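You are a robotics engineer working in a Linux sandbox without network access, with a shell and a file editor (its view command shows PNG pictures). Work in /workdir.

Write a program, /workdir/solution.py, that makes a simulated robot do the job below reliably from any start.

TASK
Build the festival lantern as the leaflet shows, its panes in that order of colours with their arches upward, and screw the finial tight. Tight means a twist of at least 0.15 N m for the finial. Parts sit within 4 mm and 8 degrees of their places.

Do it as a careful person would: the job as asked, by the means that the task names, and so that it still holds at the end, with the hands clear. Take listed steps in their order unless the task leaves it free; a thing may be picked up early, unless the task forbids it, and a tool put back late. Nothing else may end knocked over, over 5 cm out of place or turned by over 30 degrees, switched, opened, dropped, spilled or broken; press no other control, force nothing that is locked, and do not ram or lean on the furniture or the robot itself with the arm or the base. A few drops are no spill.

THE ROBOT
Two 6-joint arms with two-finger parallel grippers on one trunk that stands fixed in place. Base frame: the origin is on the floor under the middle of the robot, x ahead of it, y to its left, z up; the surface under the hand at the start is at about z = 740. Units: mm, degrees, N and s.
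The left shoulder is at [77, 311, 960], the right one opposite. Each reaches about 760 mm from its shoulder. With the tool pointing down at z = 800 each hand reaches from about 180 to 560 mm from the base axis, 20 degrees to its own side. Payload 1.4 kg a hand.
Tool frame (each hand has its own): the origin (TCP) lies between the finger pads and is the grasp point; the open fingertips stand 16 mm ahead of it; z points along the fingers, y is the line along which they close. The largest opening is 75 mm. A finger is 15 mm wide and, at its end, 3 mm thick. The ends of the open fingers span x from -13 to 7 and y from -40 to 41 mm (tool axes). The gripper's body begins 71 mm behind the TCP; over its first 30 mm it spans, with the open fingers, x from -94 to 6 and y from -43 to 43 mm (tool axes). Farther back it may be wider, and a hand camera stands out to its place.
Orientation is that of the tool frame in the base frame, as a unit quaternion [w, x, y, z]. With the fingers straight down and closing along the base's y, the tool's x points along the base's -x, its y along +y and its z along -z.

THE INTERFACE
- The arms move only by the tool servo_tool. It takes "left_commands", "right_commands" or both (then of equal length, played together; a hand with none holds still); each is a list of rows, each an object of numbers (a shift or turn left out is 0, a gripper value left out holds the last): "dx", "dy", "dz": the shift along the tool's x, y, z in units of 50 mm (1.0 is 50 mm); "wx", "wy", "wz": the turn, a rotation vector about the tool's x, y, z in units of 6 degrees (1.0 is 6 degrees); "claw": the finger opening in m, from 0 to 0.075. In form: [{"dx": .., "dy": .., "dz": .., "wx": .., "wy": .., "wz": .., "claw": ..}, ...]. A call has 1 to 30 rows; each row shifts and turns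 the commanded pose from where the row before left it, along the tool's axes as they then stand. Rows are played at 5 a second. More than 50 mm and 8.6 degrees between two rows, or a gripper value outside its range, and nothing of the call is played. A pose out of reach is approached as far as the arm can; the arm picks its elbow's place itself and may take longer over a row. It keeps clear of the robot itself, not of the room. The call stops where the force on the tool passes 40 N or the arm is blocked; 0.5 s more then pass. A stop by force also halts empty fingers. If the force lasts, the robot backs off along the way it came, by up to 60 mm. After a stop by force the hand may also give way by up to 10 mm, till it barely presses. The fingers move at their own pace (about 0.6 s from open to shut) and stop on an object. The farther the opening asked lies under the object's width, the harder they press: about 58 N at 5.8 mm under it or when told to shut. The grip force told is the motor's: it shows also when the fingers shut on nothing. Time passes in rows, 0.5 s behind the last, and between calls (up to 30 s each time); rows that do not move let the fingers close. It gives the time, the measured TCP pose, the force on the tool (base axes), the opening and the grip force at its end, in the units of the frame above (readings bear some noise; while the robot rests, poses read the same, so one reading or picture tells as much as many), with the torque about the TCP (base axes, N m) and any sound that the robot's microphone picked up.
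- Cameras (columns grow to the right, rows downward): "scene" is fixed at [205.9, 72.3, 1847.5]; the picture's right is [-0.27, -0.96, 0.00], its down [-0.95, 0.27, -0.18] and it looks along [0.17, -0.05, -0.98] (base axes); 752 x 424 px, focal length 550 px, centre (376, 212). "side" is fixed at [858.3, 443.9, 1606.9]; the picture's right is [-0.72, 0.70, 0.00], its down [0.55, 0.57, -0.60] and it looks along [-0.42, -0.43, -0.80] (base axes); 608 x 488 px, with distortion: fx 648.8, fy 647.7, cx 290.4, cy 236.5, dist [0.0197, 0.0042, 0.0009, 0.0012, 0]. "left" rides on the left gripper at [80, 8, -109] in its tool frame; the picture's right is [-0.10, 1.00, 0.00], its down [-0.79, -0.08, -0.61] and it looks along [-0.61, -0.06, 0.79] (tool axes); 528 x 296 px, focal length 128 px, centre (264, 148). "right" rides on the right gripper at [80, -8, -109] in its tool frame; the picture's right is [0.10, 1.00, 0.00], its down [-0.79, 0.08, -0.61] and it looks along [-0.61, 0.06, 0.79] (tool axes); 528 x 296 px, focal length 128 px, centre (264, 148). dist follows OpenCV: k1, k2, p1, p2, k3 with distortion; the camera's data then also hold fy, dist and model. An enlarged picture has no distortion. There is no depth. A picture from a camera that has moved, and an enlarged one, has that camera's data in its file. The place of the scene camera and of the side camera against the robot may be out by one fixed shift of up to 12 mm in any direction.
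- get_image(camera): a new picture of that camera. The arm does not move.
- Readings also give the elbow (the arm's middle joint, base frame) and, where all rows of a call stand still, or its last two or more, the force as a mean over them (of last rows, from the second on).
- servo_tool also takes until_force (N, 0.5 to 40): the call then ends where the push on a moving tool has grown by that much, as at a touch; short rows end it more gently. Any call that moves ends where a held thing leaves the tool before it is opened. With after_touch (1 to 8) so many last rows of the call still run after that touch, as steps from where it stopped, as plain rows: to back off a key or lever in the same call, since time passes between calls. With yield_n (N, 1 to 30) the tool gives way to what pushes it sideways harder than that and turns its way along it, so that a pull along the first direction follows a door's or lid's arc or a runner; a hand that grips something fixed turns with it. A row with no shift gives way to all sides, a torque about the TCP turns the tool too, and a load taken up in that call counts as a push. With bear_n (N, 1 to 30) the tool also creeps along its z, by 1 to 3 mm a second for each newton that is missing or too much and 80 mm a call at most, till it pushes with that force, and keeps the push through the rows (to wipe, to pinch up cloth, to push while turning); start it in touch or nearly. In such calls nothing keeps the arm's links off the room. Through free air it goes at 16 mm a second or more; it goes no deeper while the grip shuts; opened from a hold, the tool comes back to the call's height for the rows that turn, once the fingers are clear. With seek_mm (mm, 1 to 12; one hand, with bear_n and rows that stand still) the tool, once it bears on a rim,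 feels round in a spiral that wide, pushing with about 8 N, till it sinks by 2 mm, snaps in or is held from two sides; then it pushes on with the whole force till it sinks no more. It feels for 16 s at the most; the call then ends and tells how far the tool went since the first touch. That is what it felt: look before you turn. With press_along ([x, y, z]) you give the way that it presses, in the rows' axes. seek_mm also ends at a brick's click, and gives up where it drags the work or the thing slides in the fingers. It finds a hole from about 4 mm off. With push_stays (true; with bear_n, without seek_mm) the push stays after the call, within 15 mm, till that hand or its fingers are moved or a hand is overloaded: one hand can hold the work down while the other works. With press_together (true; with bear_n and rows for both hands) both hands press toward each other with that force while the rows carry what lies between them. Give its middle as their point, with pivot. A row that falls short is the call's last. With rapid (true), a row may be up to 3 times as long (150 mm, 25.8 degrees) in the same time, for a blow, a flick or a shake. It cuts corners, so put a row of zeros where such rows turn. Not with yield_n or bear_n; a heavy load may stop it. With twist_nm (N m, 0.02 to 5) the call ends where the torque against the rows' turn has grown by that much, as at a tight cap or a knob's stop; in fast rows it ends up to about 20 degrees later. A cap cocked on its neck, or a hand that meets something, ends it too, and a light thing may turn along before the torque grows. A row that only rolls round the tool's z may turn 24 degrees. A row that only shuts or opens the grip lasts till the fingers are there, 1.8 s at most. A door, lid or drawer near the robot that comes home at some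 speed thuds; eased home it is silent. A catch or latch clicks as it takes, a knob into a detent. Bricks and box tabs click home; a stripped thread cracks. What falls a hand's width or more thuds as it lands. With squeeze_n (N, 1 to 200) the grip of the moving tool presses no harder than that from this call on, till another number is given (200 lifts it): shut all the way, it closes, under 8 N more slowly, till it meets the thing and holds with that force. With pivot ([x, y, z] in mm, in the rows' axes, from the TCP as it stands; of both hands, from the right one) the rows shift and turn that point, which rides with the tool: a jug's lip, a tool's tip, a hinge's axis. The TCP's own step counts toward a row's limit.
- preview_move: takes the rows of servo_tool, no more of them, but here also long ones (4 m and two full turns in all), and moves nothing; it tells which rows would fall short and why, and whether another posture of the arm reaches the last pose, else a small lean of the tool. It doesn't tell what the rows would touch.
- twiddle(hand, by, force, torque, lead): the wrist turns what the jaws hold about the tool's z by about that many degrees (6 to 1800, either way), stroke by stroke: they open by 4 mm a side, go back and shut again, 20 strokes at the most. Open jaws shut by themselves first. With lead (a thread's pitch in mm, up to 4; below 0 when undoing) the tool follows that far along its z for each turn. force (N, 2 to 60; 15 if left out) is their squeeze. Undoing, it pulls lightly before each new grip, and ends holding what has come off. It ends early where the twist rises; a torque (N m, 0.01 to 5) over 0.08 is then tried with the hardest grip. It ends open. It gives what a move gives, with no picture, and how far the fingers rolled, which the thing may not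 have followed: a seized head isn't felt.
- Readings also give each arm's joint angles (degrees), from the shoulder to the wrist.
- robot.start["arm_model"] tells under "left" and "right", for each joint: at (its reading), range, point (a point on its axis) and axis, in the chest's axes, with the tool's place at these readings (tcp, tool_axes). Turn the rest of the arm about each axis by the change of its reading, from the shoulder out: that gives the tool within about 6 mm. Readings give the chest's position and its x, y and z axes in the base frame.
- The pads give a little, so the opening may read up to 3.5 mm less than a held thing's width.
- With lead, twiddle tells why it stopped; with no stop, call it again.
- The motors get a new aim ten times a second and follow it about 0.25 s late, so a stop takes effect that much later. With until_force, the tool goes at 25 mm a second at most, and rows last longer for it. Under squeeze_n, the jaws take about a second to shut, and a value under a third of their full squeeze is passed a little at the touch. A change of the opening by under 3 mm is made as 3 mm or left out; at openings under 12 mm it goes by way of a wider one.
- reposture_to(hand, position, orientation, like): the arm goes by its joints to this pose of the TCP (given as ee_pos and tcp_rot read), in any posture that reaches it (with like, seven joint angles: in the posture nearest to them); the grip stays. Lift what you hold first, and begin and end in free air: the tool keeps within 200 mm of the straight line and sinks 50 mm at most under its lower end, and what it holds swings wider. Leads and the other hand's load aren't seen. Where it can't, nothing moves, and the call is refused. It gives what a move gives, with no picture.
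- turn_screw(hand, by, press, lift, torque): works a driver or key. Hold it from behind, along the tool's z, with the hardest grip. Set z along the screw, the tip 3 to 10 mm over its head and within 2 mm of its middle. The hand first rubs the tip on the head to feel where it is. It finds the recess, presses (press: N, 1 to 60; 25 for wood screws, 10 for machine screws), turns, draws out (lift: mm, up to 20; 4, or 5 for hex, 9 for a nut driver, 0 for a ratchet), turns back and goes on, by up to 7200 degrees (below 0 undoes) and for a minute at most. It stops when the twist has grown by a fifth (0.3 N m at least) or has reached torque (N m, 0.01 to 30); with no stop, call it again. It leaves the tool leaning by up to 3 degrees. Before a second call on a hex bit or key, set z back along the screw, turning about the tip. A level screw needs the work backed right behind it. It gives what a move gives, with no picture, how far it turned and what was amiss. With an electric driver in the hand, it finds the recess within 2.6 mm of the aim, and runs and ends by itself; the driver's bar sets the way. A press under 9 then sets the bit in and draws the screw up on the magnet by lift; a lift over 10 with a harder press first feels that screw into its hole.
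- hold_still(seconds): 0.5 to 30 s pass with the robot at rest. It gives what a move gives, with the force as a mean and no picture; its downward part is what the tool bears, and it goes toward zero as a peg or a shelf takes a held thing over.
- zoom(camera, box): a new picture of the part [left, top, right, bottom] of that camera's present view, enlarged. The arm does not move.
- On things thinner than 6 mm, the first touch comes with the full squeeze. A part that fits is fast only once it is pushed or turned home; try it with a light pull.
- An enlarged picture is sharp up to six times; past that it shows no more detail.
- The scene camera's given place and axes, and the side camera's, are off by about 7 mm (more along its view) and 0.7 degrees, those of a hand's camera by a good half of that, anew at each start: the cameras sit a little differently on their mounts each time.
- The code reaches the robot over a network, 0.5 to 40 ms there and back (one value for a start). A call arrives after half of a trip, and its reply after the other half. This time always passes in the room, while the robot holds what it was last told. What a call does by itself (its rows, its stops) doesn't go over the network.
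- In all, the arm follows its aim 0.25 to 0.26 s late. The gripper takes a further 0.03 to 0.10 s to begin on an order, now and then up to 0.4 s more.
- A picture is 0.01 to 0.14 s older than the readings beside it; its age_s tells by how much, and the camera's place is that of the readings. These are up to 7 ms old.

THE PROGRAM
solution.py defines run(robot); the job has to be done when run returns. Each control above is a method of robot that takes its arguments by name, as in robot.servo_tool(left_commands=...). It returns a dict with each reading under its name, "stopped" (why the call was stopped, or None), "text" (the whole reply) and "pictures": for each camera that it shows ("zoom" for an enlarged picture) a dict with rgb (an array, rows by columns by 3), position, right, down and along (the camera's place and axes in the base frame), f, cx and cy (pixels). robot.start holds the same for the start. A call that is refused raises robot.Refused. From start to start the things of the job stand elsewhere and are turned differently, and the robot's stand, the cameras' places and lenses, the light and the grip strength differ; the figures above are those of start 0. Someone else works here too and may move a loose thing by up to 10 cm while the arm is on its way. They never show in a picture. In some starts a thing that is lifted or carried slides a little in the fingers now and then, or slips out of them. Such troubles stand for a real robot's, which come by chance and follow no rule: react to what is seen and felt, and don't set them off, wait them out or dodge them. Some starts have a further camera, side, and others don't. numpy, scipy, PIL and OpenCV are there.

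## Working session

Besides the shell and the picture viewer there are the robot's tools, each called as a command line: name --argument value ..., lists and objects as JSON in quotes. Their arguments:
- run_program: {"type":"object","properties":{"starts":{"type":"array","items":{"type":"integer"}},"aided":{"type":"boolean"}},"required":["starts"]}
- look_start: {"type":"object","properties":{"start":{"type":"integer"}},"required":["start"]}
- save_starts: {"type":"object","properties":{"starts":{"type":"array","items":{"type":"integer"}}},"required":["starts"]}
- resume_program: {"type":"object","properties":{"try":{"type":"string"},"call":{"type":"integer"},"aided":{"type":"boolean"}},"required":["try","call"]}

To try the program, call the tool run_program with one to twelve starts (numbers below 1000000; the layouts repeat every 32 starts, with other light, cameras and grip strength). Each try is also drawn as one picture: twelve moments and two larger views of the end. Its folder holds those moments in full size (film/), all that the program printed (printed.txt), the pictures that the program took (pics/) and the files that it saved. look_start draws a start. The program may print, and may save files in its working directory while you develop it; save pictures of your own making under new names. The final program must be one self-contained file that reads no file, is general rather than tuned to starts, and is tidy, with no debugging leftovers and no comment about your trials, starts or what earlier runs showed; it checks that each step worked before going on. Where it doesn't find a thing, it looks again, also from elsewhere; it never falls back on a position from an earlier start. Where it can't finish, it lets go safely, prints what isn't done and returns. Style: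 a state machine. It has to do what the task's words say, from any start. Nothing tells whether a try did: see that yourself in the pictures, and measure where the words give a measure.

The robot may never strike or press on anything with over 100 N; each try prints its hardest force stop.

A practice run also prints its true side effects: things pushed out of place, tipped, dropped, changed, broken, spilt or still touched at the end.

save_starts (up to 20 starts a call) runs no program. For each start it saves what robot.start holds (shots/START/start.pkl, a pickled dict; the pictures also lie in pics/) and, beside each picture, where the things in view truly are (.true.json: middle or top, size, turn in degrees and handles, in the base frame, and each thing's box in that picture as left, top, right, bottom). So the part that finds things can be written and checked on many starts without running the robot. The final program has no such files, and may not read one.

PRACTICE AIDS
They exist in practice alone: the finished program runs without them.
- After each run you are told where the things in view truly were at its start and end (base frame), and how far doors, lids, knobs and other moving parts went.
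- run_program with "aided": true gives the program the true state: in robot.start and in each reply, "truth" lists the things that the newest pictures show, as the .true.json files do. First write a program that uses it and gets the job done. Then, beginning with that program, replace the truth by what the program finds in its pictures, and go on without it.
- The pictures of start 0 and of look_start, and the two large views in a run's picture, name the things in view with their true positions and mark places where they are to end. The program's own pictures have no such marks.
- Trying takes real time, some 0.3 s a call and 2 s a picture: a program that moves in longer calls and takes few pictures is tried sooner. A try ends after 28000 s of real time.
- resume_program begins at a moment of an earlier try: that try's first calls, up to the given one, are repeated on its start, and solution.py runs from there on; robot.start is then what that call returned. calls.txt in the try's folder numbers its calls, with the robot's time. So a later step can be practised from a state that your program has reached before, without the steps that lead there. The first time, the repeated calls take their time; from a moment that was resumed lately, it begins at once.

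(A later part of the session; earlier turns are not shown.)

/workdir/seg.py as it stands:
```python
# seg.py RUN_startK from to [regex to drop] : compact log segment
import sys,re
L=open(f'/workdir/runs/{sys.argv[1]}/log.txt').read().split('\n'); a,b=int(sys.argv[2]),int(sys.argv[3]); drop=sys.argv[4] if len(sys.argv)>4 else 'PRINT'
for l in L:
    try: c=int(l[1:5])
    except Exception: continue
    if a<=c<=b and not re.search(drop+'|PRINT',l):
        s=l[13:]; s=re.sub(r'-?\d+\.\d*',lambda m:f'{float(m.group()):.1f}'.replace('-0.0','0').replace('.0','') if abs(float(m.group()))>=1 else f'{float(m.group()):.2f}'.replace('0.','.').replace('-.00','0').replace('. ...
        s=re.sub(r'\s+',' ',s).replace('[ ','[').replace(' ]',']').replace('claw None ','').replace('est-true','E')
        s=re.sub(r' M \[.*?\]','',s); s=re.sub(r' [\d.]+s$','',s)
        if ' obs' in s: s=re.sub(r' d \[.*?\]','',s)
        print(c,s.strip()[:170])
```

run_program --starts '[96,97,98,99,100,101,102,103,104,105,106,107]' --aided true

```text
start 96: the program ran to its end; ended at 1498 s after 1148 calls; force stops 1, the hardest at 40 N; side effects: none; picture: runs/045_start96/film.png
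truly, at the start (base frame, mm): lantern pillar middle [365.0, 115.0, 802.0], turned -90.0 degrees; lantern pane middle [365.0, 242.0, 792.0], turned -90.0 degrees; lantern pillar middle [440.0, 115.0, 802.0], turned -90.0 degrees; lantern pane middle [440.0, 322.0, 792.0], turned -90.0 degrees; lantern pillar middle [515.0, 115.0, 802.0], turned -90.0 degrees; lantern pane middle [440.0, 242.0, 792.0], turned -90.0 degrees; lantern pillar middle [365.0, 170.0, 802.0], turned -90.0 degrees; lantern pane middle [515.0, 322.0, 792.0], turned -90.0 degrees; lantern pillar middle [440.0, 170.0, 802.0], turned -90.0 degrees; lantern pane middle [515.0, 242.0, 792.0], turned -90.0 degrees; lantern pillar middle [515.0, 170.0, 802.0], turned -90.0 degrees; lantern pane middle [365.0, 322.0, 792.0], turned -90.0 degrees; candle holder middle [579.0, 41.0, 757.0], turned 87.0 degrees; battery candle middle [244.0, -191.0, 766.0], turned -164.0 degrees; roof ring middle [480.0, -230.0, 755.0], turned -90.0 degrees; lantern dome middle [413.0, -434.0, 794.0], turned 62.0 degrees
truly, at the end (base frame, mm): lantern pillar middle [622.0, 112.0, 748.0], turned 1.0 degrees; lantern pane middle [366.0, 243.0, 792.0], turned -90.0 degrees; lantern pillar middle [503.0, -16.0, 778.0], turned -15.0 degrees; lantern pane middle [441.0, 323.0, 792.0], turned -90.0 degrees; lantern pillar middle [533.0, 14.0, 818.0], turned -117.0 degrees; lantern pane middle [441.0, 243.0, 792.0], turned -90.0 degrees; lantern pillar middle [525.0, -52.0, 818.0], turned -101.0 degrees; lantern pane middle [516.0, 323.0, 792.0], turned -90.0 degrees; lantern pillar middle [464.0, -78.0, 818.0], turned 27.0 degrees; lantern pane middle [516.0, 243.0, 792.0], turned -90.0 degrees; lantern pillar middle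 [411.0, -38.0, 818.0], turned -137.0 degrees; lantern pane middle [366.0, 323.0, 792.0], turned -90.0 degrees; candle holder middle [471.0, -12.0, 773.0], turned 55.0 degrees; battery candle middle [472.0, -11.0, 799.0], turned -111.0 degrees; roof ring middle [481.0, -229.0, 755.0], turned -90.0 degrees; lantern dome middle [414.0, -433.0, 794.0], turned 62.0 degrees
Not done: pillar, pillar, pink, green, blue, blue, green, pink, ring, dome, bead, finial

start 97: the program ran to its end; ended at 1611 s after 1589 calls; force stops 0; side effects: none; picture: runs/045_start97/film.png
truly, at the start (base frame, mm): lantern pillar middle [365.0, 165.0, 802.0], turned -90.0 degrees; lantern pane middle [365.0, 292.0, 792.0], turned -90.0 degrees; lantern pillar middle [440.0, 165.0, 802.0], turned -90.0 degrees; lantern pane middle [440.0, 372.0, 792.0], turned -90.0 degrees; lantern pillar middle [515.0, 165.0, 802.0], turned -90.0 degrees; lantern pane middle [440.0, 292.0, 792.0], turned -90.0 degrees; lantern pillar middle [365.0, 220.0, 802.0], turned -90.0 degrees; lantern pane middle [515.0, 372.0, 792.0], turned -90.0 degrees; lantern pillar middle [440.0, 220.0, 802.0], turned -90.0 degrees; lantern pane middle [515.0, 292.0, 792.0], turned -90.0 degrees; lantern pillar middle [515.0, 220.0, 802.0], turned -90.0 degrees; lantern pane middle [365.0, 372.0, 792.0], turned -90.0 degrees; candle holder middle [267.0, -12.0, 757.0], turned 90.0 degrees; battery candle middle [245.0, -304.0, 770.0], turned -90.0 degrees; roof ring middle [519.0, -204.0, 755.0], turned 5.0 degrees; lantern dome middle [474.0, -363.0, 794.0], turned -86.0 degrees
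truly, at the end (base frame, mm): lantern pillar middle [523.0, -13.0, 818.0], turned -125.0 degrees; lantern pane middle [494.0, -28.0, 808.0], turned 29.0 degrees; lantern pillar middle [524.0, 52.0, 818.0], turned -118.0 degrees; lantern pane middle [523.0, 20.0, 808.0], turned 89.0 degrees; lantern pillar middle [467.0, 86.0, 818.0], turned -121.0 degrees; lantern pane middle [495.0, 68.0, 808.0], turned -31.0 degrees; lantern pillar middle [465.0, -46.0, 818.0], turned -134.0 degrees; lantern pane middle [440.0, 69.0, 808.0], turned -151.0 degrees; lantern pillar middle [409.0, -12.0, 818.0], turned -131.0 degrees; lantern pane middle [411.0, 21.0, 808.0], turned -91.0 degrees; lantern pillar middle [410.0, 54.0, 818.0], turned -129.0 degrees; lantern pane middle [438.0, -27.0, 808.0], turned 149.0 degrees; candle holder middle [466.0, 21.0, 773.0], turned 17.0 degrees; battery candle middle [466.0, 21.0, 799.0], turned -156.0 degrees; roof ring middle [467.0, 20.0, 861.0], turned 29.0 degrees; lantern dome middle [467.0, 20.0, 905.0], turned -59.0 degrees
The finial is tight: 0.25 N m.
The lantern is built.

start 98: the program ran to its end; ended at 1171 s after 1142 calls; force stops 0; side effects: none; picture: runs/045_start98/film.png
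truly, at the start (base frame, mm): lantern pillar middle [365.0, 65.0, 802.0], turned -90.0 degrees; lantern pane middle [365.0, 192.0, 792.0], turned -90.0 degrees; lantern pillar middle [440.0, 65.0, 802.0], turned -90.0 degrees; lantern pane middle [440.0, 272.0, 792.0], turned -90.0 degrees; lantern pillar middle [515.0, 65.0, 802.0], turned -90.0 degrees; lantern pane middle [440.0, 192.0, 792.0], turned -90.0 degrees; lantern pillar middle [365.0, 120.0, 802.0], turned -90.0 degrees; lantern pane middle [515.0, 272.0, 792.0], turned -90.0 degrees; lantern pillar middle [440.0, 120.0, 802.0], turned -90.0 degrees; lantern pane middle [515.0, 192.0, 792.0], turned -90.0 degrees; lantern pillar middle [515.0, 120.0, 802.0], turned -90.0 degrees; lantern pane middle [365.0, 272.0, 792.0], turned -90.0 degrees; candle holder middle [329.0, -5.0, 757.0], turned 96.0 degrees; battery candle middle [245.0, -17.0, 770.0], turned -35.0 degrees; roof ring middle [455.0, -347.0, 755.0], turned -90.0 degrees; lantern dome middle [481.0, -522.0, 790.0], turned 106.0 degrees
truly, at the end (base frame, mm): lantern pillar middle [523.0, -113.0, 818.0], turned -132.0 degrees; lantern pane middle [494.0, -130.0, 808.0], turned -150.0 degrees; lantern pillar middle [522.0, -47.0, 818.0], turned -118.0 degrees; lantern pane middle [523.0, -80.0, 808.0], turned -90.0 degrees; lantern pillar middle [465.0, -14.0, 818.0], turned -120.0 degrees; lantern pane middle [493.0, -30.0, 808.0], turned -30.0 degrees; lantern pillar middle [466.0, -146.0, 818.0], turned -130.0 degrees; lantern pane middle [437.0, -31.0, 808.0], turned 30.0 degrees; lantern pillar middle [408.0, -113.0, 818.0], turned -108.0 degrees; lantern pane middle [408.0, -80.0, 808.0], turned -90.0 degrees; lantern pillar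 middle [408.0, -47.0, 818.0], turned -128.0 degrees; lantern pane middle [438.0, -128.0, 808.0], turned -30.0 degrees; candle holder middle [465.0, -80.0, 773.0], turned 52.0 degrees; battery candle middle [464.0, -80.0, 799.0], turned -162.0 degrees; roof ring middle [466.0, -80.0, 861.0], turned -29.0 degrees; lantern dome middle [466.0, -79.0, 905.0], turned 168.0 degrees
Not done: finial

start 99: the program ran to its end; ended at 1096 s after 842 calls; force stops 1, the hardest at 40 N; side effects: none; picture: runs/045_start99/film.png
truly, at the start (base frame, mm): lantern pillar middle [465.0, 215.0, 802.0], turned -90.0 degrees; lantern pane middle [465.0, 342.0, 792.0], turned -90.0 degrees; lantern pillar middle [540.0, 215.0, 802.0], turned -90.0 degrees; lantern pane middle [540.0, 422.0, 792.0], turned -90.0 degrees; lantern pillar middle [615.0, 215.0, 802.0], turned -90.0 degrees; lantern pane middle [540.0, 342.0, 792.0], turned -90.0 degrees; lantern pillar middle [465.0, 270.0, 802.0], turned -90.0 degrees; lantern pane middle [615.0, 422.0, 792.0], turned -90.0 degrees; lantern pillar middle [540.0, 270.0, 802.0], turned -90.0 degrees; lantern pane middle [615.0, 342.0, 792.0], turned -90.0 degrees; lantern pillar middle [615.0, 270.0, 802.0], turned -90.0 degrees; lantern pane middle [465.0, 422.0, 792.0], turned -90.0 degrees; candle holder middle [434.0, 47.0, 757.0], turned 87.0 degrees; battery candle middle [351.0, -155.0, 771.0], turned 16.0 degrees; roof ring middle [517.0, -179.0, 755.0], turned -14.0 degrees; lantern dome middle [454.0, -382.0, 790.0], turned 48.0 degrees
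truly, at the end (base frame, mm): lantern pillar middle [610.0, -62.0, 757.0], turned 161.0 degrees; lantern pane middle [465.0, 342.0, 792.0], turned -90.0 degrees; lantern pillar middle [395.0, -493.0, 747.0], turned 180.0 degrees; lantern pane middle [683.0, 69.0, 755.0], turned 90.0 degrees; lantern pillar middle [627.0, 34.0, 818.0], turned -58.0 degrees; lantern pane middle [540.0, 342.0, 792.0], turned -90.0 degrees; lantern pillar middle [627.0, 100.0, 818.0], turned -74.0 degrees; lantern pane middle [615.0, 422.0, 792.0], turned -90.0 degrees; lantern pillar middle [532.0, 170.0, 767.0], turned -158.0 degrees; lantern pane middle [615.0, 342.0, 792.0], turned -90.0 degrees; lantern pillar middle [504.0, 149.0, 768.0], turned 10.0 degrees; lantern pane middle [465.0, 422.0, 792.0], turned -90.0 degrees; candle holder middle [570.0, 68.0, 773.0], turned 81.0 degrees; battery candle middle [570.0, 68.0, 799.0], turned 85.0 degrees; roof ring middle [497.0, -150.0, 755.0], turned -14.0 degrees; lantern dome middle [454.0, -382.0, 790.0], turned 47.0 degrees
Not done: pillar, pillar, pillar, pillar, green, pink, blue, blue, pink, green, ring, dome, bead, finial

start 100: the program ran to its end; ended at 1596 s after 1418 calls; force stops 1, the hardest at 41 N; side effects: none; picture: runs/045_start100/film.png
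truly, at the start (base frame, mm): lantern pillar middle [365.0, 115.0, 802.0], turned -90.0 degrees; lantern pane middle [365.0, 242.0, 792.0], turned -90.0 degrees; lantern pillar middle [440.0, 115.0, 802.0], turned -90.0 degrees; lantern pane middle [440.0, 322.0, 792.0], turned -90.0 degrees; lantern pillar middle [515.0, 115.0, 802.0], turned -90.0 degrees; lantern pane middle [440.0, 242.0, 792.0], turned -90.0 degrees; lantern pillar middle [365.0, 170.0, 802.0], turned -90.0 degrees; lantern pane middle [515.0, 322.0, 792.0], turned -90.0 degrees; lantern pillar middle [440.0, 170.0, 802.0], turned -90.0 degrees; lantern pane middle [515.0, 242.0, 792.0], turned -90.0 degrees; lantern pillar middle [515.0, 170.0, 802.0], turned -90.0 degrees; lantern pane middle [365.0, 322.0, 792.0], turned -90.0 degrees; candle holder middle [339.0, 14.0, 757.0], turned 61.0 degrees; battery candle middle [344.0, -77.0, 775.0], turned 105.0 degrees; roof ring middle [520.0, -244.0, 755.0], turned 17.0 degrees; lantern dome middle [431.0, -427.0, 794.0], turned -45.0 degrees
truly, at the end (base frame, mm): lantern pillar middle [523.0, -63.0, 818.0], turned 24.0 degrees; lantern pane middle [494.0, -79.0, 808.0], turned -150.0 degrees; lantern pillar middle [523.0, 3.0, 818.0], turned -120.0 degrees; lantern pane middle [410.0, -30.0, 808.0], turned 90.0 degrees; lantern pillar middle [465.0, 36.0, 818.0], turned -125.0 degrees; lantern pane middle [493.0, 20.0, 808.0], turned 150.0 degrees; lantern pillar middle [465.0, -96.0, 818.0], turned -123.0 degrees; lantern pane middle [437.0, 19.0, 808.0], turned -150.0 degrees; lantern pillar middle [408.0, -63.0, 818.0], turned -131.0 degrees; lantern pane middle [521.0, -31.0, 808.0], turned -90.0 degrees; lantern pillar middle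 [409.0, 3.0, 818.0], turned -135.0 degrees; lantern pane middle [436.0, -79.0, 808.0], turned 150.0 degrees; candle holder middle [466.0, -30.0, 773.0], turned -155.0 degrees; battery candle middle [466.0, -30.0, 799.0], turned -150.0 degrees; roof ring middle [466.0, -30.0, 861.0], turned 30.0 degrees; lantern dome middle [466.0, -31.0, 905.0], turned 2.0 degrees
Not done: finial

start 101: the program ran to its end; ended at 1102 s after 1306 calls; force stops 0; side effects: none; picture: runs/045_start101/film.png
truly, at the start (base frame, mm): lantern pillar middle [365.0, 165.0, 802.0], turned -90.0 degrees; lantern pane middle [365.0, 292.0, 792.0], turned -90.0 degrees; lantern pillar middle [440.0, 165.0, 802.0], turned -90.0 degrees; lantern pane middle [440.0, 372.0, 792.0], turned -90.0 degrees; lantern pillar middle [515.0, 165.0, 802.0], turned -90.0 degrees; lantern pane middle [440.0, 292.0, 792.0], turned -90.0 degrees; lantern pillar middle [365.0, 220.0, 802.0], turned -90.0 degrees; lantern pane middle [515.0, 372.0, 792.0], turned -90.0 degrees; lantern pillar middle [440.0, 220.0, 802.0], turned -90.0 degrees; lantern pane middle [515.0, 292.0, 792.0], turned -90.0 degrees; lantern pillar middle [515.0, 220.0, 802.0], turned -90.0 degrees; lantern pane middle [365.0, 372.0, 792.0], turned -90.0 degrees; candle holder middle [267.0, 27.0, 757.0], turned 140.0 degrees; battery candle middle [440.0, -426.0, 766.0], turned -103.0 degrees; roof ring middle [331.0, -213.0, 755.0], turned 163.0 degrees; lantern dome middle [524.0, -290.0, 794.0], turned -109.0 degrees
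truly, at the end (base frame, mm): lantern pillar middle [522.0, -13.0, 818.0], turned -108.0 degrees; lantern pane middle [495.0, -31.0, 808.0], turned 30.0 degrees; lantern pillar middle [522.0, 53.0, 818.0], turned -127.0 degrees; lantern pane middle [489.0, 16.0, 800.0], turned 88.0 degrees; lantern pillar middle [465.0, 86.0, 818.0], turned -120.0 degrees; lantern pane middle [440.0, 292.0, 792.0], turned -90.0 degrees; lantern pillar middle [465.0, -46.0, 818.0], turned -125.0 degrees; lantern pane middle [515.0, 372.0, 792.0], turned -90.0 degrees; lantern pillar middle [408.0, -13.0, 818.0], turned -130.0 degrees; lantern pane middle [515.0, 292.0, 792.0], turned -90.0 degrees; lantern pillar middle [408.0, 53.0, 818.0], turned -130.0 degrees; lantern pane middle [365.0, 372.0, 792.0], turned -90.0 degrees; candle holder middle [465.0, 21.0, 773.0], turned -131.0 degrees; battery candle middle [464.0, 21.0, 799.0], turned -59.0 degrees; roof ring middle [331.0, -213.0, 755.0], turned 163.0 degrees; lantern dome middle [524.0, -290.0, 794.0], turned -109.0 degrees
Not done: green, blue, blue, green, pink, ring, dome, bead, finial

start 102: the program ran to its end; ended at 1691 s after 1659 calls; force stops 0; side effects: none; picture: runs/045_start102/film.png
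truly, at the start (base frame, mm): lantern pillar middle [415.0, 165.0, 802.0], turned -90.0 degrees; lantern pane middle [415.0, 292.0, 792.0], turned -90.0 degrees; lantern pillar middle [490.0, 165.0, 802.0], turned -90.0 degrees; lantern pane middle [490.0, 372.0, 792.0], turned -90.0 degrees; lantern pillar middle [565.0, 165.0, 802.0], turned -90.0 degrees; lantern pane middle [490.0, 292.0, 792.0], turned -90.0 degrees; lantern pillar middle [415.0, 220.0, 802.0], turned -90.0 degrees; lantern pane middle [565.0, 372.0, 792.0], turned -90.0 degrees; lantern pillar middle [490.0, 220.0, 802.0], turned -90.0 degrees; lantern pane middle [565.0, 292.0, 792.0], turned -90.0 degrees; lantern pillar middle [565.0, 220.0, 802.0], turned -90.0 degrees; lantern pane middle [415.0, 372.0, 792.0], turned -90.0 degrees; candle holder middle [305.0, 78.0, 754.0], turned -59.0 degrees; battery candle middle [376.0, -472.0, 766.0], turned -148.0 degrees; roof ring middle [556.0, -171.0, 755.0], turned 170.0 degrees; lantern dome middle [593.0, -416.0, 791.0], turned -159.0 degrees
truly, at the end (base frame, mm): lantern pillar middle [573.0, -14.0, 818.0], turned -116.0 degrees; lantern pane middle [544.0, -30.0, 808.0], turned 29.0 degrees; lantern pillar middle [574.0, 52.0, 818.0], turned -116.0 degrees; lantern pane middle [572.0, 20.0, 808.0], turned 89.0 degrees; lantern pillar middle [517.0, 86.0, 818.0], turned -114.0 degrees; lantern pane middle [546.0, 69.0, 808.0], turned -31.0 degrees; lantern pillar middle [516.0, -46.0, 818.0], turned -143.0 degrees; lantern pane middle [489.0, 70.0, 808.0], turned -151.0 degrees; lantern pillar middle [459.0, -12.0, 818.0], turned -133.0 degrees; lantern pane middle [461.0, 21.0, 808.0], turned -91.0 degrees; lantern pillar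 middle [460.0, 54.0, 818.0], turned -120.0 degrees; lantern pane middle [488.0, -27.0, 808.0], turned 149.0 degrees; candle holder middle [516.0, 20.0, 773.0], turned -144.0 degrees; battery candle middle [516.0, 20.0, 799.0], turned -86.0 degrees; roof ring middle [517.0, 19.0, 861.0], turned 149.0 degrees; lantern dome middle [516.0, 19.0, 905.0], turned -165.0 degrees
The finial is tight: 0.26 N m.
The lantern is built.

start 103: the program ran to its end; ended at 1869 s after 1731 calls; force stops 0; side effects: none; picture: runs/045_start103/film.png
truly, at the start (base frame, mm): lantern pillar middle [415.0, 65.0, 802.0], turned -90.0 degrees; lantern pane middle [415.0, 192.0, 792.0], turned -90.0 degrees; lantern pillar middle [490.0, 65.0, 802.0], turned -90.0 degrees; lantern pane middle [490.0, 272.0, 792.0], turned -90.0 degrees; lantern pillar middle [565.0, 65.0, 802.0], turned -90.0 degrees; lantern pane middle [490.0, 192.0, 792.0], turned -90.0 degrees; lantern pillar middle [415.0, 120.0, 802.0], turned -90.0 degrees; lantern pane middle [565.0, 272.0, 792.0], turned -90.0 degrees; lantern pillar middle [490.0, 120.0, 802.0], turned -90.0 degrees; lantern pane middle [565.0, 192.0, 792.0], turned -90.0 degrees; lantern pillar middle [565.0, 120.0, 802.0], turned -90.0 degrees; lantern pane middle [415.0, 272.0, 792.0], turned -90.0 degrees; candle holder middle [504.0, -482.0, 757.0], turned 40.0 degrees; battery candle middle [325.0, -13.0, 775.0], turned -143.0 degrees; roof ring middle [514.0, -318.0, 755.0], turned 90.0 degrees; lantern dome middle [633.0, -473.0, 794.0], turned 87.0 degrees
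truly, at the end (base frame, mm): lantern pillar middle [574.0, -113.0, 818.0], turned -133.0 degrees; lantern pane middle [545.0, -129.0, 808.0], turned -151.0 degrees; lantern pillar middle [575.0, -47.0, 818.0], turned -2.0 degrees; lantern pane middle [574.0, -80.0, 808.0], turned -91.0 degrees; lantern pillar middle [518.0, -13.0, 818.0], turned -107.0 degrees; lantern pane middle [545.0, -32.0, 808.0], turned -31.0 degrees; lantern pillar middle [516.0, -145.0, 818.0], turned -141.0 degrees; lantern pane middle [490.0, -31.0, 808.0], turned -151.0 degrees; lantern pillar middle [459.0, -111.0, 818.0], turned -137.0 degrees; lantern pane middle [460.0, -79.0, 808.0], turned -91.0 degrees; lantern pillar middle [460.0, -45.0, 818.0], turned -128.0 degrees; lantern pane middle [489.0, -127.0, 808.0], turned -31.0 degrees; candle holder middle [516.0, -79.0, 773.0], turned 90.0 degrees; battery candle middle [516.0, -78.0, 799.0], turned -149.0 degrees; roof ring middle [517.0, -80.0, 861.0], turned 149.0 degrees; lantern dome middle [518.0, -80.0, 905.0], turned 125.0 degrees
The finial is tight: 0.28 N m.
The lantern is built.

start 104: the program ran to its end; ended at 1385 s after 1149 calls; force stops 0; side effects: none; picture: runs/045_start104/film.png
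truly, at the start (base frame, mm): lantern pillar middle [365.0, 65.0, 802.0], turned -90.0 degrees; lantern pane middle [365.0, 192.0, 792.0], turned -90.0 degrees; lantern pillar middle [440.0, 65.0, 802.0], turned -90.0 degrees; lantern pane middle [440.0, 272.0, 792.0], turned -90.0 degrees; lantern pillar middle [515.0, 65.0, 802.0], turned -90.0 degrees; lantern pane middle [440.0, 192.0, 792.0], turned -90.0 degrees; lantern pillar middle [365.0, 120.0, 802.0], turned -90.0 degrees; lantern pane middle [515.0, 272.0, 792.0], turned -90.0 degrees; lantern pillar middle [440.0, 120.0, 802.0], turned -90.0 degrees; lantern pane middle [515.0, 192.0, 792.0], turned -90.0 degrees; lantern pillar middle [515.0, 120.0, 802.0], turned -90.0 degrees; lantern pane middle [365.0, 272.0, 792.0], turned -90.0 degrees; candle holder middle [258.0, -29.0, 755.0], turned 122.0 degrees; battery candle middle [287.0, -147.0, 775.0], turned 168.0 degrees; roof ring middle [480.0, -280.0, 755.0], turned -90.0 degrees; lantern dome middle [314.0, -394.0, 794.0], turned 98.0 degrees
truly, at the end (base frame, mm): lantern pillar middle [522.0, -113.0, 818.0], turned -129.0 degrees; lantern pane middle [493.0, -129.0, 808.0], turned -150.0 degrees; lantern pillar middle [522.0, -47.0, 818.0], turned -120.0 degrees; lantern pane middle [523.0, -81.0, 808.0], turned -90.0 degrees; lantern pillar middle [465.0, -14.0, 818.0], turned -130.0 degrees; lantern pane middle [494.0, -31.0, 808.0], turned -30.0 degrees; lantern pillar middle [465.0, -146.0, 818.0], turned -120.0 degrees; lantern pane middle [361.0, 87.0, 759.0], turned -84.0 degrees; lantern pillar middle [408.0, -113.0, 818.0], turned -130.0 degrees; lantern pane middle [409.0, -80.0, 808.0], turned -90.0 degrees; lantern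 pillar middle [408.0, -47.0, 818.0], turned -140.0 degrees; lantern pane middle [438.0, -128.0, 808.0], turned -30.0 degrees; candle holder middle [465.0, -80.0, 773.0], turned -24.0 degrees; battery candle middle [466.0, -81.0, 799.0], turned -78.0 degrees; roof ring middle [480.0, -280.0, 755.0], turned -90.0 degrees; lantern dome middle [314.0, -394.0, 794.0], turned 98.0 degrees
Not done: pink, ring, dome, bead, finial

start 105: the program ran to its end; ended at 1613 s after 1444 calls; force stops 0; side effects: none; picture: runs/045_start105/film.png
truly, at the start (base frame, mm): lantern pillar middle [315.0, 115.0, 802.0], turned -90.0 degrees; lantern pane middle [315.0, 242.0, 792.0], turned -90.0 degrees; lantern pillar middle [390.0, 115.0, 802.0], turned -90.0 degrees; lantern pane middle [390.0, 322.0, 792.0], turned -90.0 degrees; lantern pillar middle [465.0, 115.0, 802.0], turned -90.0 degrees; lantern pane middle [390.0, 242.0, 792.0], turned -90.0 degrees; lantern pillar middle [315.0, 170.0, 802.0], turned -90.0 degrees; lantern pane middle [465.0, 322.0, 792.0], turned -90.0 degrees; lantern pillar middle [390.0, 170.0, 802.0], turned -90.0 degrees; lantern pane middle [465.0, 242.0, 792.0], turned -90.0 degrees; lantern pillar middle [465.0, 170.0, 802.0], turned -90.0 degrees; lantern pane middle [315.0, 322.0, 792.0], turned -90.0 degrees; candle holder middle [241.0, -38.0, 757.0], turned 87.0 degrees; battery candle middle [200.0, -336.0, 771.0], turned 48.0 degrees; roof ring middle [357.0, -230.0, 755.0], turned 98.0 degrees; lantern dome middle [422.0, -401.0, 794.0], turned 175.0 degrees
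truly, at the end (base frame, mm): lantern pillar middle [473.0, -63.0, 818.0], turned -124.0 degrees; lantern pane middle [443.0, -78.0, 808.0], turned -150.0 degrees; lantern pillar middle [473.0, 2.0, 818.0], turned -134.0 degrees; lantern pane middle [471.0, -30.0, 808.0], turned 90.0 degrees; lantern pillar middle [417.0, 36.0, 818.0], turned -132.0 degrees; lantern pane middle [445.0, 19.0, 808.0], turned -31.0 degrees; lantern pillar middle [415.0, -96.0, 818.0], turned -121.0 degrees; lantern pane middle [387.0, 19.0, 808.0], turned -151.0 degrees; lantern pillar middle [359.0, -62.0, 818.0], turned -130.0 degrees; lantern pane middle [361.0, -30.0, 808.0], turned -90.0 degrees; lantern pillar middle [359.0, 3.0, 818.0], turned -130.0 degrees; lantern pane middle [388.0, -78.0, 808.0], turned 150.0 degrees; candle holder middle [416.0, -29.0, 773.0], turned 126.0 degrees; battery candle middle [415.0, -29.0, 799.0], turned -3.0 degrees; roof ring middle [416.0, -30.0, 861.0], turned 89.0 degrees; lantern dome middle [415.0, -30.0, 905.0], turned -135.0 degrees
The finial is tight: 0.26 N m.
The lantern is built.

start 106: the program ran to its end; ended at 1495 s after 1318 calls; force stops 0; side effects: none; picture: runs/045_start106/film.png
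truly, at the start (base frame, mm): lantern pillar middle [365.0, 115.0, 802.0], turned -90.0 degrees; lantern pane middle [365.0, 242.0, 792.0], turned -90.0 degrees; lantern pillar middle [440.0, 115.0, 802.0], turned -90.0 degrees; lantern pane middle [440.0, 322.0, 792.0], turned -90.0 degrees; lantern pillar middle [515.0, 115.0, 802.0], turned -90.0 degrees; lantern pane middle [440.0, 242.0, 792.0], turned -90.0 degrees; lantern pillar middle [365.0, 170.0, 802.0], turned -90.0 degrees; lantern pane middle [515.0, 322.0, 792.0], turned -90.0 degrees; lantern pillar middle [440.0, 170.0, 802.0], turned -90.0 degrees; lantern pane middle [515.0, 242.0, 792.0], turned -90.0 degrees; lantern pillar middle [515.0, 170.0, 802.0], turned -90.0 degrees; lantern pane middle [365.0, 322.0, 792.0], turned -90.0 degrees; candle holder middle [306.0, 84.0, 757.0], turned 64.0 degrees; battery candle middle [295.0, -74.0, 775.0], turned 139.0 degrees; roof ring middle [480.0, -230.0, 755.0], turned -90.0 degrees; lantern dome middle [600.0, -399.0, 792.0], turned 149.0 degrees
truly, at the end (base frame, mm): lantern pillar middle [522.0, -64.0, 818.0], turned -125.0 degrees; lantern pane middle [494.0, -79.0, 808.0], turned -151.0 degrees; lantern pillar middle [523.0, 2.0, 818.0], turned -118.0 degrees; lantern pane middle [521.0, -31.0, 808.0], turned 90.0 degrees; lantern pillar middle [466.0, 36.0, 818.0], turned -121.0 degrees; lantern pane middle [494.0, 18.0, 808.0], turned -30.0 degrees; lantern pillar middle [465.0, -96.0, 818.0], turned -123.0 degrees; lantern pane middle [439.0, 18.0, 808.0], turned -150.0 degrees; lantern pillar middle [408.0, -63.0, 818.0], turned -129.0 degrees; lantern pane middle [410.0, -29.0, 808.0], turned -90.0 degrees; lantern pillar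 middle [409.0, 3.0, 818.0], turned -128.0 degrees; lantern pane middle [437.0, -79.0, 808.0], turned 149.0 degrees; candle holder middle [466.0, -30.0, 773.0], turned 35.0 degrees; battery candle middle [466.0, -30.0, 799.0], turned -129.0 degrees; roof ring middle [466.0, -30.0, 861.0], turned -31.0 degrees; lantern dome middle [465.0, -30.0, 905.0], turned 173.0 degrees
The finial is tight: 0.29 N m.
The lantern is built.

start 107: the program ran to its end; ended at 1305 s after 1295 calls; force stops 0; side effects: lantern candle on the floor; picture: runs/045_start107/film.png
truly, at the start (base frame, mm): lantern pillar middle [415.0, 165.0, 802.0], turned -90.0 degrees; lantern pane middle [415.0, 292.0, 792.0], turned -90.0 degrees; lantern pillar middle [490.0, 165.0, 802.0], turned -90.0 degrees; lantern pane middle [490.0, 372.0, 792.0], turned -90.0 degrees; lantern pillar middle [565.0, 165.0, 802.0], turned -90.0 degrees; lantern pane middle [490.0, 292.0, 792.0], turned -90.0 degrees; lantern pillar middle [415.0, 220.0, 802.0], turned -90.0 degrees; lantern pane middle [565.0, 372.0, 792.0], turned -90.0 degrees; lantern pillar middle [490.0, 220.0, 802.0], turned -90.0 degrees; lantern pane middle [565.0, 292.0, 792.0], turned -90.0 degrees; lantern pillar middle [565.0, 220.0, 802.0], turned -90.0 degrees; lantern pane middle [415.0, 372.0, 792.0], turned -90.0 degrees; candle holder middle [304.0, -38.0, 754.0], turned -35.0 degrees; battery candle middle [385.0, -405.0, 771.0], turned 54.0 degrees; roof ring middle [569.0, -205.0, 755.0], turned -70.0 degrees; lantern dome middle [622.0, -410.0, 791.0], turned 9.0 degrees
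truly, at the end (base frame, mm): lantern pillar middle [578.0, -60.0, 767.0], turned 76.0 degrees; lantern pane middle [445.0, 147.0, 759.0], turned 34.0 degrees; lantern pillar middle [576.0, 59.0, 818.0], turned -111.0 degrees; lantern pane middle [529.0, 62.0, 782.0], turned 30.0 degrees; lantern pillar middle [472.0, 135.0, 769.0], turned 54.0 degrees; lantern pane middle [484.0, 291.0, 792.0], turned -90.0 degrees; lantern pillar middle [561.0, -67.0, 767.0], turned 10.0 degrees; lantern pane middle [557.0, 372.0, 792.0], turned -90.0 degrees; lantern pillar middle [389.0, -206.0, 757.0], turned -91.0 degrees; lantern pane middle [558.0, 292.0, 792.0], turned -90.0 degrees; lantern pillar middle [482.0, 146.0, 760.0], turned 64.0 degrees; lantern pane middle [407.0, 371.0, 792.0], turned -90.0 degrees; candle holder middle [517.0, 28.0, 773.0], turned -106.0 degrees; battery candle middle [43.0, -664.0, 19.0], turned 105.0 degrees; roof ring middle [568.0, -205.0, 755.0], turned -70.0 degrees; lantern dome middle [622.0, -411.0, 791.0], turned 9.0 degrees
Not done: pink, green, blue, blue, green, pink, ring, dome, bead, finial
```

```bash
cd /workdir && cp -r src src_045; for s in 96 97 98 99 100 101 102 103 104 105 106 107; do echo "== $s $(grep -c SETBACK runs/045_start$s/log.txt)"; grep "SETBACK\|DOUBTFUL\|STOPPED\|TEXT" runs/045_start$s/log.txt | cut -c1-150 | awk '{k=$0; sub(/^\[[^]]*\]/,"",k); if(k!=p) print; p=k}' | head -9; done
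```

```text
== 96 17
[ 390  440.9]   DOUBTFUL ['pillar [ 56.92 -33.36  15.98] ax[-0.02  0.02] | est-true [  0.9  -17.34  -4.02] tilt 22', 'pillar [ -0.44 -66.35  15.95] ax
[ 435  517.3] SETBACK fetch the pillar is not where it was
[ 439  526.1]   DOUBTFUL ['pillar [58.21 33.58 23.04] ax[-11.75 -19.15] | est-true [22.34  9.87 30.8 ] tilt 110']
[ 475  576.9] SETBACK fetch the fingers have missed the pillar
[ 577  716.5]   DOUBTFUL ['pillar [-52.95 -11.95  15.98] ax[-0.02 -0.04] | est-true [-83.97 -46.99  30.98] tilt 113']
[ 647  837.3] SETBACK fetch the right arm was stopped: it has touched something
[ 650  841.2]   DOUBTFUL ['pillar [ 40.88 -40.62  60.19] ax[-17.44  50.75] | est-true [-16.25  -9.67  12.62] tilt 99']
[ 831  983.6]    TEXT heard: thud, thud
[ 835  985.1] SETBACK check the pillar does not sit in its place
== 97 6
[ 515  567.7] SETBACK fit the green is not to be seen in the hand
[ 710  733.5] SETBACK fit the green has slid in the fingers
[ 741  761.8] SETBACK fit the green does not go home
== 98 15
[1110 1120.6] SETBACK reach the right arm cannot reach there
== 99 12
[ 538  550.0] SETBACK fit the left arm cannot reach there
[ 540  554.9]    STOPPED stopped in row 5 (left hand): the held thing left the tool; the commanded pose is now the measured one
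[ 540  554.9]    TEXT heard: thud, thud, thud, thud
[ 540  554.9] SETBACK search the left arm was stopped: stopped in row 5 (left hand): the held thing left the tool; the commanded pose is now the measu
[ 544  558.0]   DOUBTFUL ['pillar [ 61.87 -35.61  16.03] ax[-0.16  0.  ] | est-true [ -0.28 -65.61   0.03] tilt 0', 'pillar [  5.29 -69.33  15.96] ax[
[ 548  562.5]   DOUBTFUL ['pillar [ 4.16 63.02 16.01] ax[-0.15 -0.02] | est-true [-57.99  33.     0.01] tilt 0']
[ 568  599.5]   DOUBTFUL ['bead [-199.18 -336.57    3.77] ax[17.45 17.36]']
[ 574  608.9]   DOUBTFUL ['pillar [-52.39  29.62  15.94] ax[-0.05 -0.04] | est-true [  7.56 -48.42  48.94] tilt 73']
[ 689  796.2] SETBACK fetch the pillar is not where it was
== 100 20
[ 162  221.5]    STOPPED stopped in row 6 (right hand): the held thing left the tool; the commanded pose is now the measured one
[ 162  221.5] SETBACK carry the right arm was stopped: stopped in row 6 (right hand): the held thing left the tool; the commanded pose is now the meas
[ 188  266.3]    STOPPED stopped in row 3 (left hand): the force on the tool passed its limit at 41 N (the readings are from after the stop); the comm
[ 190  268.8]    STOPPED stopped in row 6 (left hand): the held thing left the tool; the commanded pose is now the measured one
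[ 190  268.8] SETBACK fetch the left arm was stopped: stopped in row 6 (left hand): the held thing left the tool; the commanded pose is now the measur
[ 662  740.1]    STOPPED stopped in row 9 (left hand): the held thing left the tool; the commanded pose is now the measured one
[ 662  740.1]    TEXT heard: thud
[ 662  740.1] SETBACK carry the left arm was stopped: stopped in row 9 (left hand): the held thing left the tool; the commanded pose is now the measur
[ 674  754.2]   DOUBTFUL ['blue [-25. 272.   0.] ax[0. 0.] | est-true [ 40. -41.  16.] tilt 61']
== 101 14
[ 779  715.4] SETBACK fit the green does not go in
[1298 1056.7] SETBACK carry no free way for the left arm
[1301 1084.8]    STOPPED stopped in row 4 (left hand): the force on the tool changed by as much as was asked; the commanded pose now lies on the row's
== 102 2
[ 844  799.0] SETBACK check the blue does not sit in its place
[1205 1124.9] SETBACK check the bead does not sit in its place
== 103 2
[ 913  922.2]   DOUBTFUL ['pillar [57.27 32.78 16.11] ax[-0.11 -0.03] | est-true [-0.83 -0.25  0.11] tilt 0']
[ 928  953.6] SETBACK fetch the pillar is not where it was
[1037 1123.1] SETBACK carry the pillar has slid in the fingers
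== 104 2
[ 138  163.6] SETBACK fetch the candle is not where it was
[ 838  893.6]    STOPPED stopped in row 17 (left hand): the held thing left the tool; the commanded pose is now the measured one
[ 838  893.6]    TEXT heard: thud
[ 838  893.6] SETBACK carry the left arm was stopped: stopped in row 17 (left hand): the held thing left the tool; the commanded pose is now the measu
[ 868  940.1]   DOUBTFUL ['pillar [57.12 32.9  16.08] ax[-0.15  0.04] | est-true [-0.03 -0.06  0.08] tilt 0']
[ 871  946.0]   DOUBTFUL ['bead [ 53.18 245.11   5.98] ax[37.03 -7.05]']
== 105 4
[ 227  265.8] SETBACK fetch the pillar has slid in the fingers
[ 550  583.1] SETBACK check the pink does not sit in its place
[ 954 1003.4] SETBACK fetch the bead is not where it was
[ 996 1061.6] SETBACK check the bead does not sit in its place
== 106 0
== 107 5
[ 406  419.1] SETBACK fit the pillar has slid in the fingers
[ 899  825.7] SETBACK fit the pink has left the fingers
[ 941  886.1]    TEXT heard: thud
[1060  996.1]   DOUBTFUL ['pillar [-56.18 -27.98  15.95] ax[-0.14  0.  ] | est-true [-102.31   59.02   50.95] tilt 108', 'pillar [ 4.69 68.84 16.12] a
[1060  996.1] SETBACK check the green does not sit in its place
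[1064 1001.0]   DOUBTFUL ['pillar [  1.11 -61.91  15.94] ax[-0.13  0.01] | est-true [-45.02  25.1   50.94] tilt 108', 'candle [ 3.    5.45 24.39] ax[-
[1068 1006.0]   DOUBTFUL ['pillar [ 61.3  -28.38  16.11] ax[-0.21 -0.  ] | est-true [  0.11 -67.38   0.11] tilt 0']
```

```bash
cd /workdir && tail -1 runs/045_start103/log.txt; grep -h "STATE finish" runs/045_start*/log.txt | cut -c1-80; python3 seg.py 045_start96 345 392 | cut -c1-215
```

```text
[1731 1869.3] END cpu 563.025788596
[1416 1585.1] STATE finish finial sb15 rt3939
[1303 1087.7] STATE finish green sb14.5 rt3403
[1657 1683.3] STATE finish  sb0 rt5417
[1728 1855.5] STATE finish  sb0 rt5767
[1148 1380.5] STATE finish pink sb15 rt3071
[1442 1600.5] STATE finish  sb0 rt4975
[1317 1488.8] STATE finish  sb0 rt4680
[1294 1298.7] STATE finish green sb15.0 rt4267
[1145 1483.9] STATE finish pillar sb14.5 rt3651
[1586 1597.7] STATE finish  sb0 rt5215
[1140 1160.9] STATE finish finial sb15 rt3127
[ 841 1092.4] STATE finish pillar sb14.5 rt2487
346 obs89 l tcp [-28.9 199.6 77.9] sup 848/.84
346 pillar [-25 199.9 0] ax[-.62 .15] | E [-.57 .05 0] tilt 0 moved [-.05 -.06 -.01 -.07 -.15 0] sup 114/.87
347 play l n2 tcp [-28.7 200.4 79.5] err [-1 .74 -.46] .15 F [.90 -1.1 -.70] gap 30.1 g.10
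349 obs90 l tcp [-29.1 199.5 79.2] sup 852/.85
349 pillar [-25 199.9 -.01] ax[-.59 .12] | E [-.57 .03 -.02] tilt 0 moved [-.03 .01 -.01 .03 .03 0] sup 113/.86
350 play l n2 tcp [-30.2 200.3 78.5] err [-1.9 .15 -1] .27 F [.80 -.20 -.10] gap 30.1 g.20
352 obs91 l tcp [-29.8 200.4 78.6] sup 861/.86
352 pillar [-25.1 199.9 -.03] ax[-.71 .16] | E [-.72 .04 -.03] tilt 0 moved [-.04 -.03 -.01 -.04 -.11 0] sup 116/.88
353 play l n6 claw 0 {'squeeze_n': 30} tcp [-28.4 200.9 79.7] err [-.52 .65 .11] .24 F [0 .20 -.10] gap 13.8 g28.4
354 play l n4 tcp [-28 201.6 95.2] err [-1.6 1.3 -.89] .28 F [-.30 -.20 -.10] gap 13.8 g28.3
355 play l n5 tcp [-28.5 201.6 111.7] err [-2 1.4 -1.5] .35 F [-.40 -.10 -.50] gap 13.8 g28.5
357 obs92 l tcp [-28.6 202.3 111.7] sup 785/.84
357 pillar [-24.6 201.3 32.3] ax[-1.3 .38] | E [-.78 -.29 .30] tilt 0 moved [.78 -.12 .24 -.06 -.63 .01] sup 78/.86
357 STATE carry pillar sb0 rt1031
358 play r n20 tcp [-279.8 -472.8 241.6] err [-9 -4.1 -11.2] .27 F [.70 .30 -.10] gap 74.9 g0
359 play l n14 tcp [-58.2 -31.1 126.4] err [-.01 2 -.59] .25 F [.60 -1 .20] gap 13.8 g28.3
360 play r n21 claw 75 tcp [-176.3 -174.7 210.3] err [-7.7 -5.3 -11.3] .34 F [.60 -.20 .30] gap 74.9 g0
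362 obs93 r tcp [-176.5 -174.5 210.4] sup 886/.89
364 obs94 r tcp [-176.6 -174.5 210.5] sup 891/.89
367 obs95 l tcp [-59.5 -31.7 126.6] sup 1900/.90
367 pillar [-58.3 -32.4 47.1] ax[.50 -1.2] | E [.16 .52 .14] tilt 2 moved [-.71 .08 .08 .07 1 0] sup 135/.80
367 STATE fit pillar sb0 rt1061
368 play l n6 tcp [-59.2 -31.3 111.2] err [-1 1 .97] .29 F [-.20 -.30 .20] gap 13.8 g27.8
371 obs96 l tcp [-58.8 -31 111.6] sup 1787/.89
371 pillar [-57.1 -33.4 32] ax[.24 -.13] | E [.16 .52 -.01] tilt 1 moved [.05 -.10 -.25 -.04 .17 .01] sup 121/.76
372 play l n4 tcp [-58.4 -30.5 104.3] err [-.78 1.2 1.2] .23 F [.50 .80 -.30] gap 13.8 g28.6
375 obs97 l tcp [-58.6 -30.7 104.3] sup 1729/.88
375 pillar [-56.9 -33.1 24.7] ax[.32 -.23] | E [-.58 .66 -.29] tilt 1 moved [-.04 0 .01 .01 .15 0] sup 114/.77
376 play l n6 tcp [-59.4 -31 95.5] err [3.8 -5.5 8.3] 1.9 F [-1.2 0 6.6] gap 13.8 g28.4
379 obs98 l tcp [-59 -30.1 95.7] sup 1608/.86
379 pillar [-57.3 -32.7 16] ax[.29 -.12] | E [0 .15 .02] tilt 0 moved [.41 -.03 .01 -.01 -.24 0] sup 99/.74
379 STATE release pillar sb0 rt1087
382 obs99 l tcp [-59 -30 95.7] sup 1717/.88
382 pillar [-56.9 -32.8 16] ax[.04 .06] | E [.12 .25 -.04] tilt 0 moved [-.10 -.21 -.05 -.28 .01 0] sup 128/.81
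383 play l n3 claw 30.4 tcp [-59.6 -29 94.9] err [3.7 -5.2 8.5] 1.9 F [.90 -.50 .50] gap 29.8 g0
384 play l n5 tcp [-66.4 -22.4 126.1] err [-.47 -.42 -.03] .07 F [-.90 -.90 -.30] gap 29.8 g.10
384 STATE check pillar sb0 rt1111
387 obs100 l tcp [-66.1 -22.3 125.3] sup 1576/.73
387 pillar [-57.5 -33.4 15.8] ax[.02 .07] | E [.52 .62 -.21] tilt 0 moved [-.01 -1.1 -.22 -.10 -.04 -.01] sup 178/.85
390 obs101 l tcp [-66.2 -22.3 125.4] sup 1594/.74
390 pillar [-57.5 -33.4 15.9] ax[-.04 -.03] | E [.45 .58 -.05] tilt 0 moved [-.01 -.11 -.06 .01 0 0] sup 181/.86
390 DOUBTFUL ['pillar [56.9 -33.4 16] ax[-.02 .02] | E [.90 -17.3 -4] tilt 22', 'pillar [-.44 -66.3 15.9] ax[-.04 -.02] | E [57.5 -32.4 -.05] tilt 0', 'pillar [57 32.4 16] ax
390 STATE choose pillar sb0 rt1118
390 STATE examine pillar sb0 rt1119
391 play l n11 tcp [34.2 -9.6 194.3] err [.68 1.1 .97] .23 F [-1.5 .40 -.80] gap 29.8 g0
```

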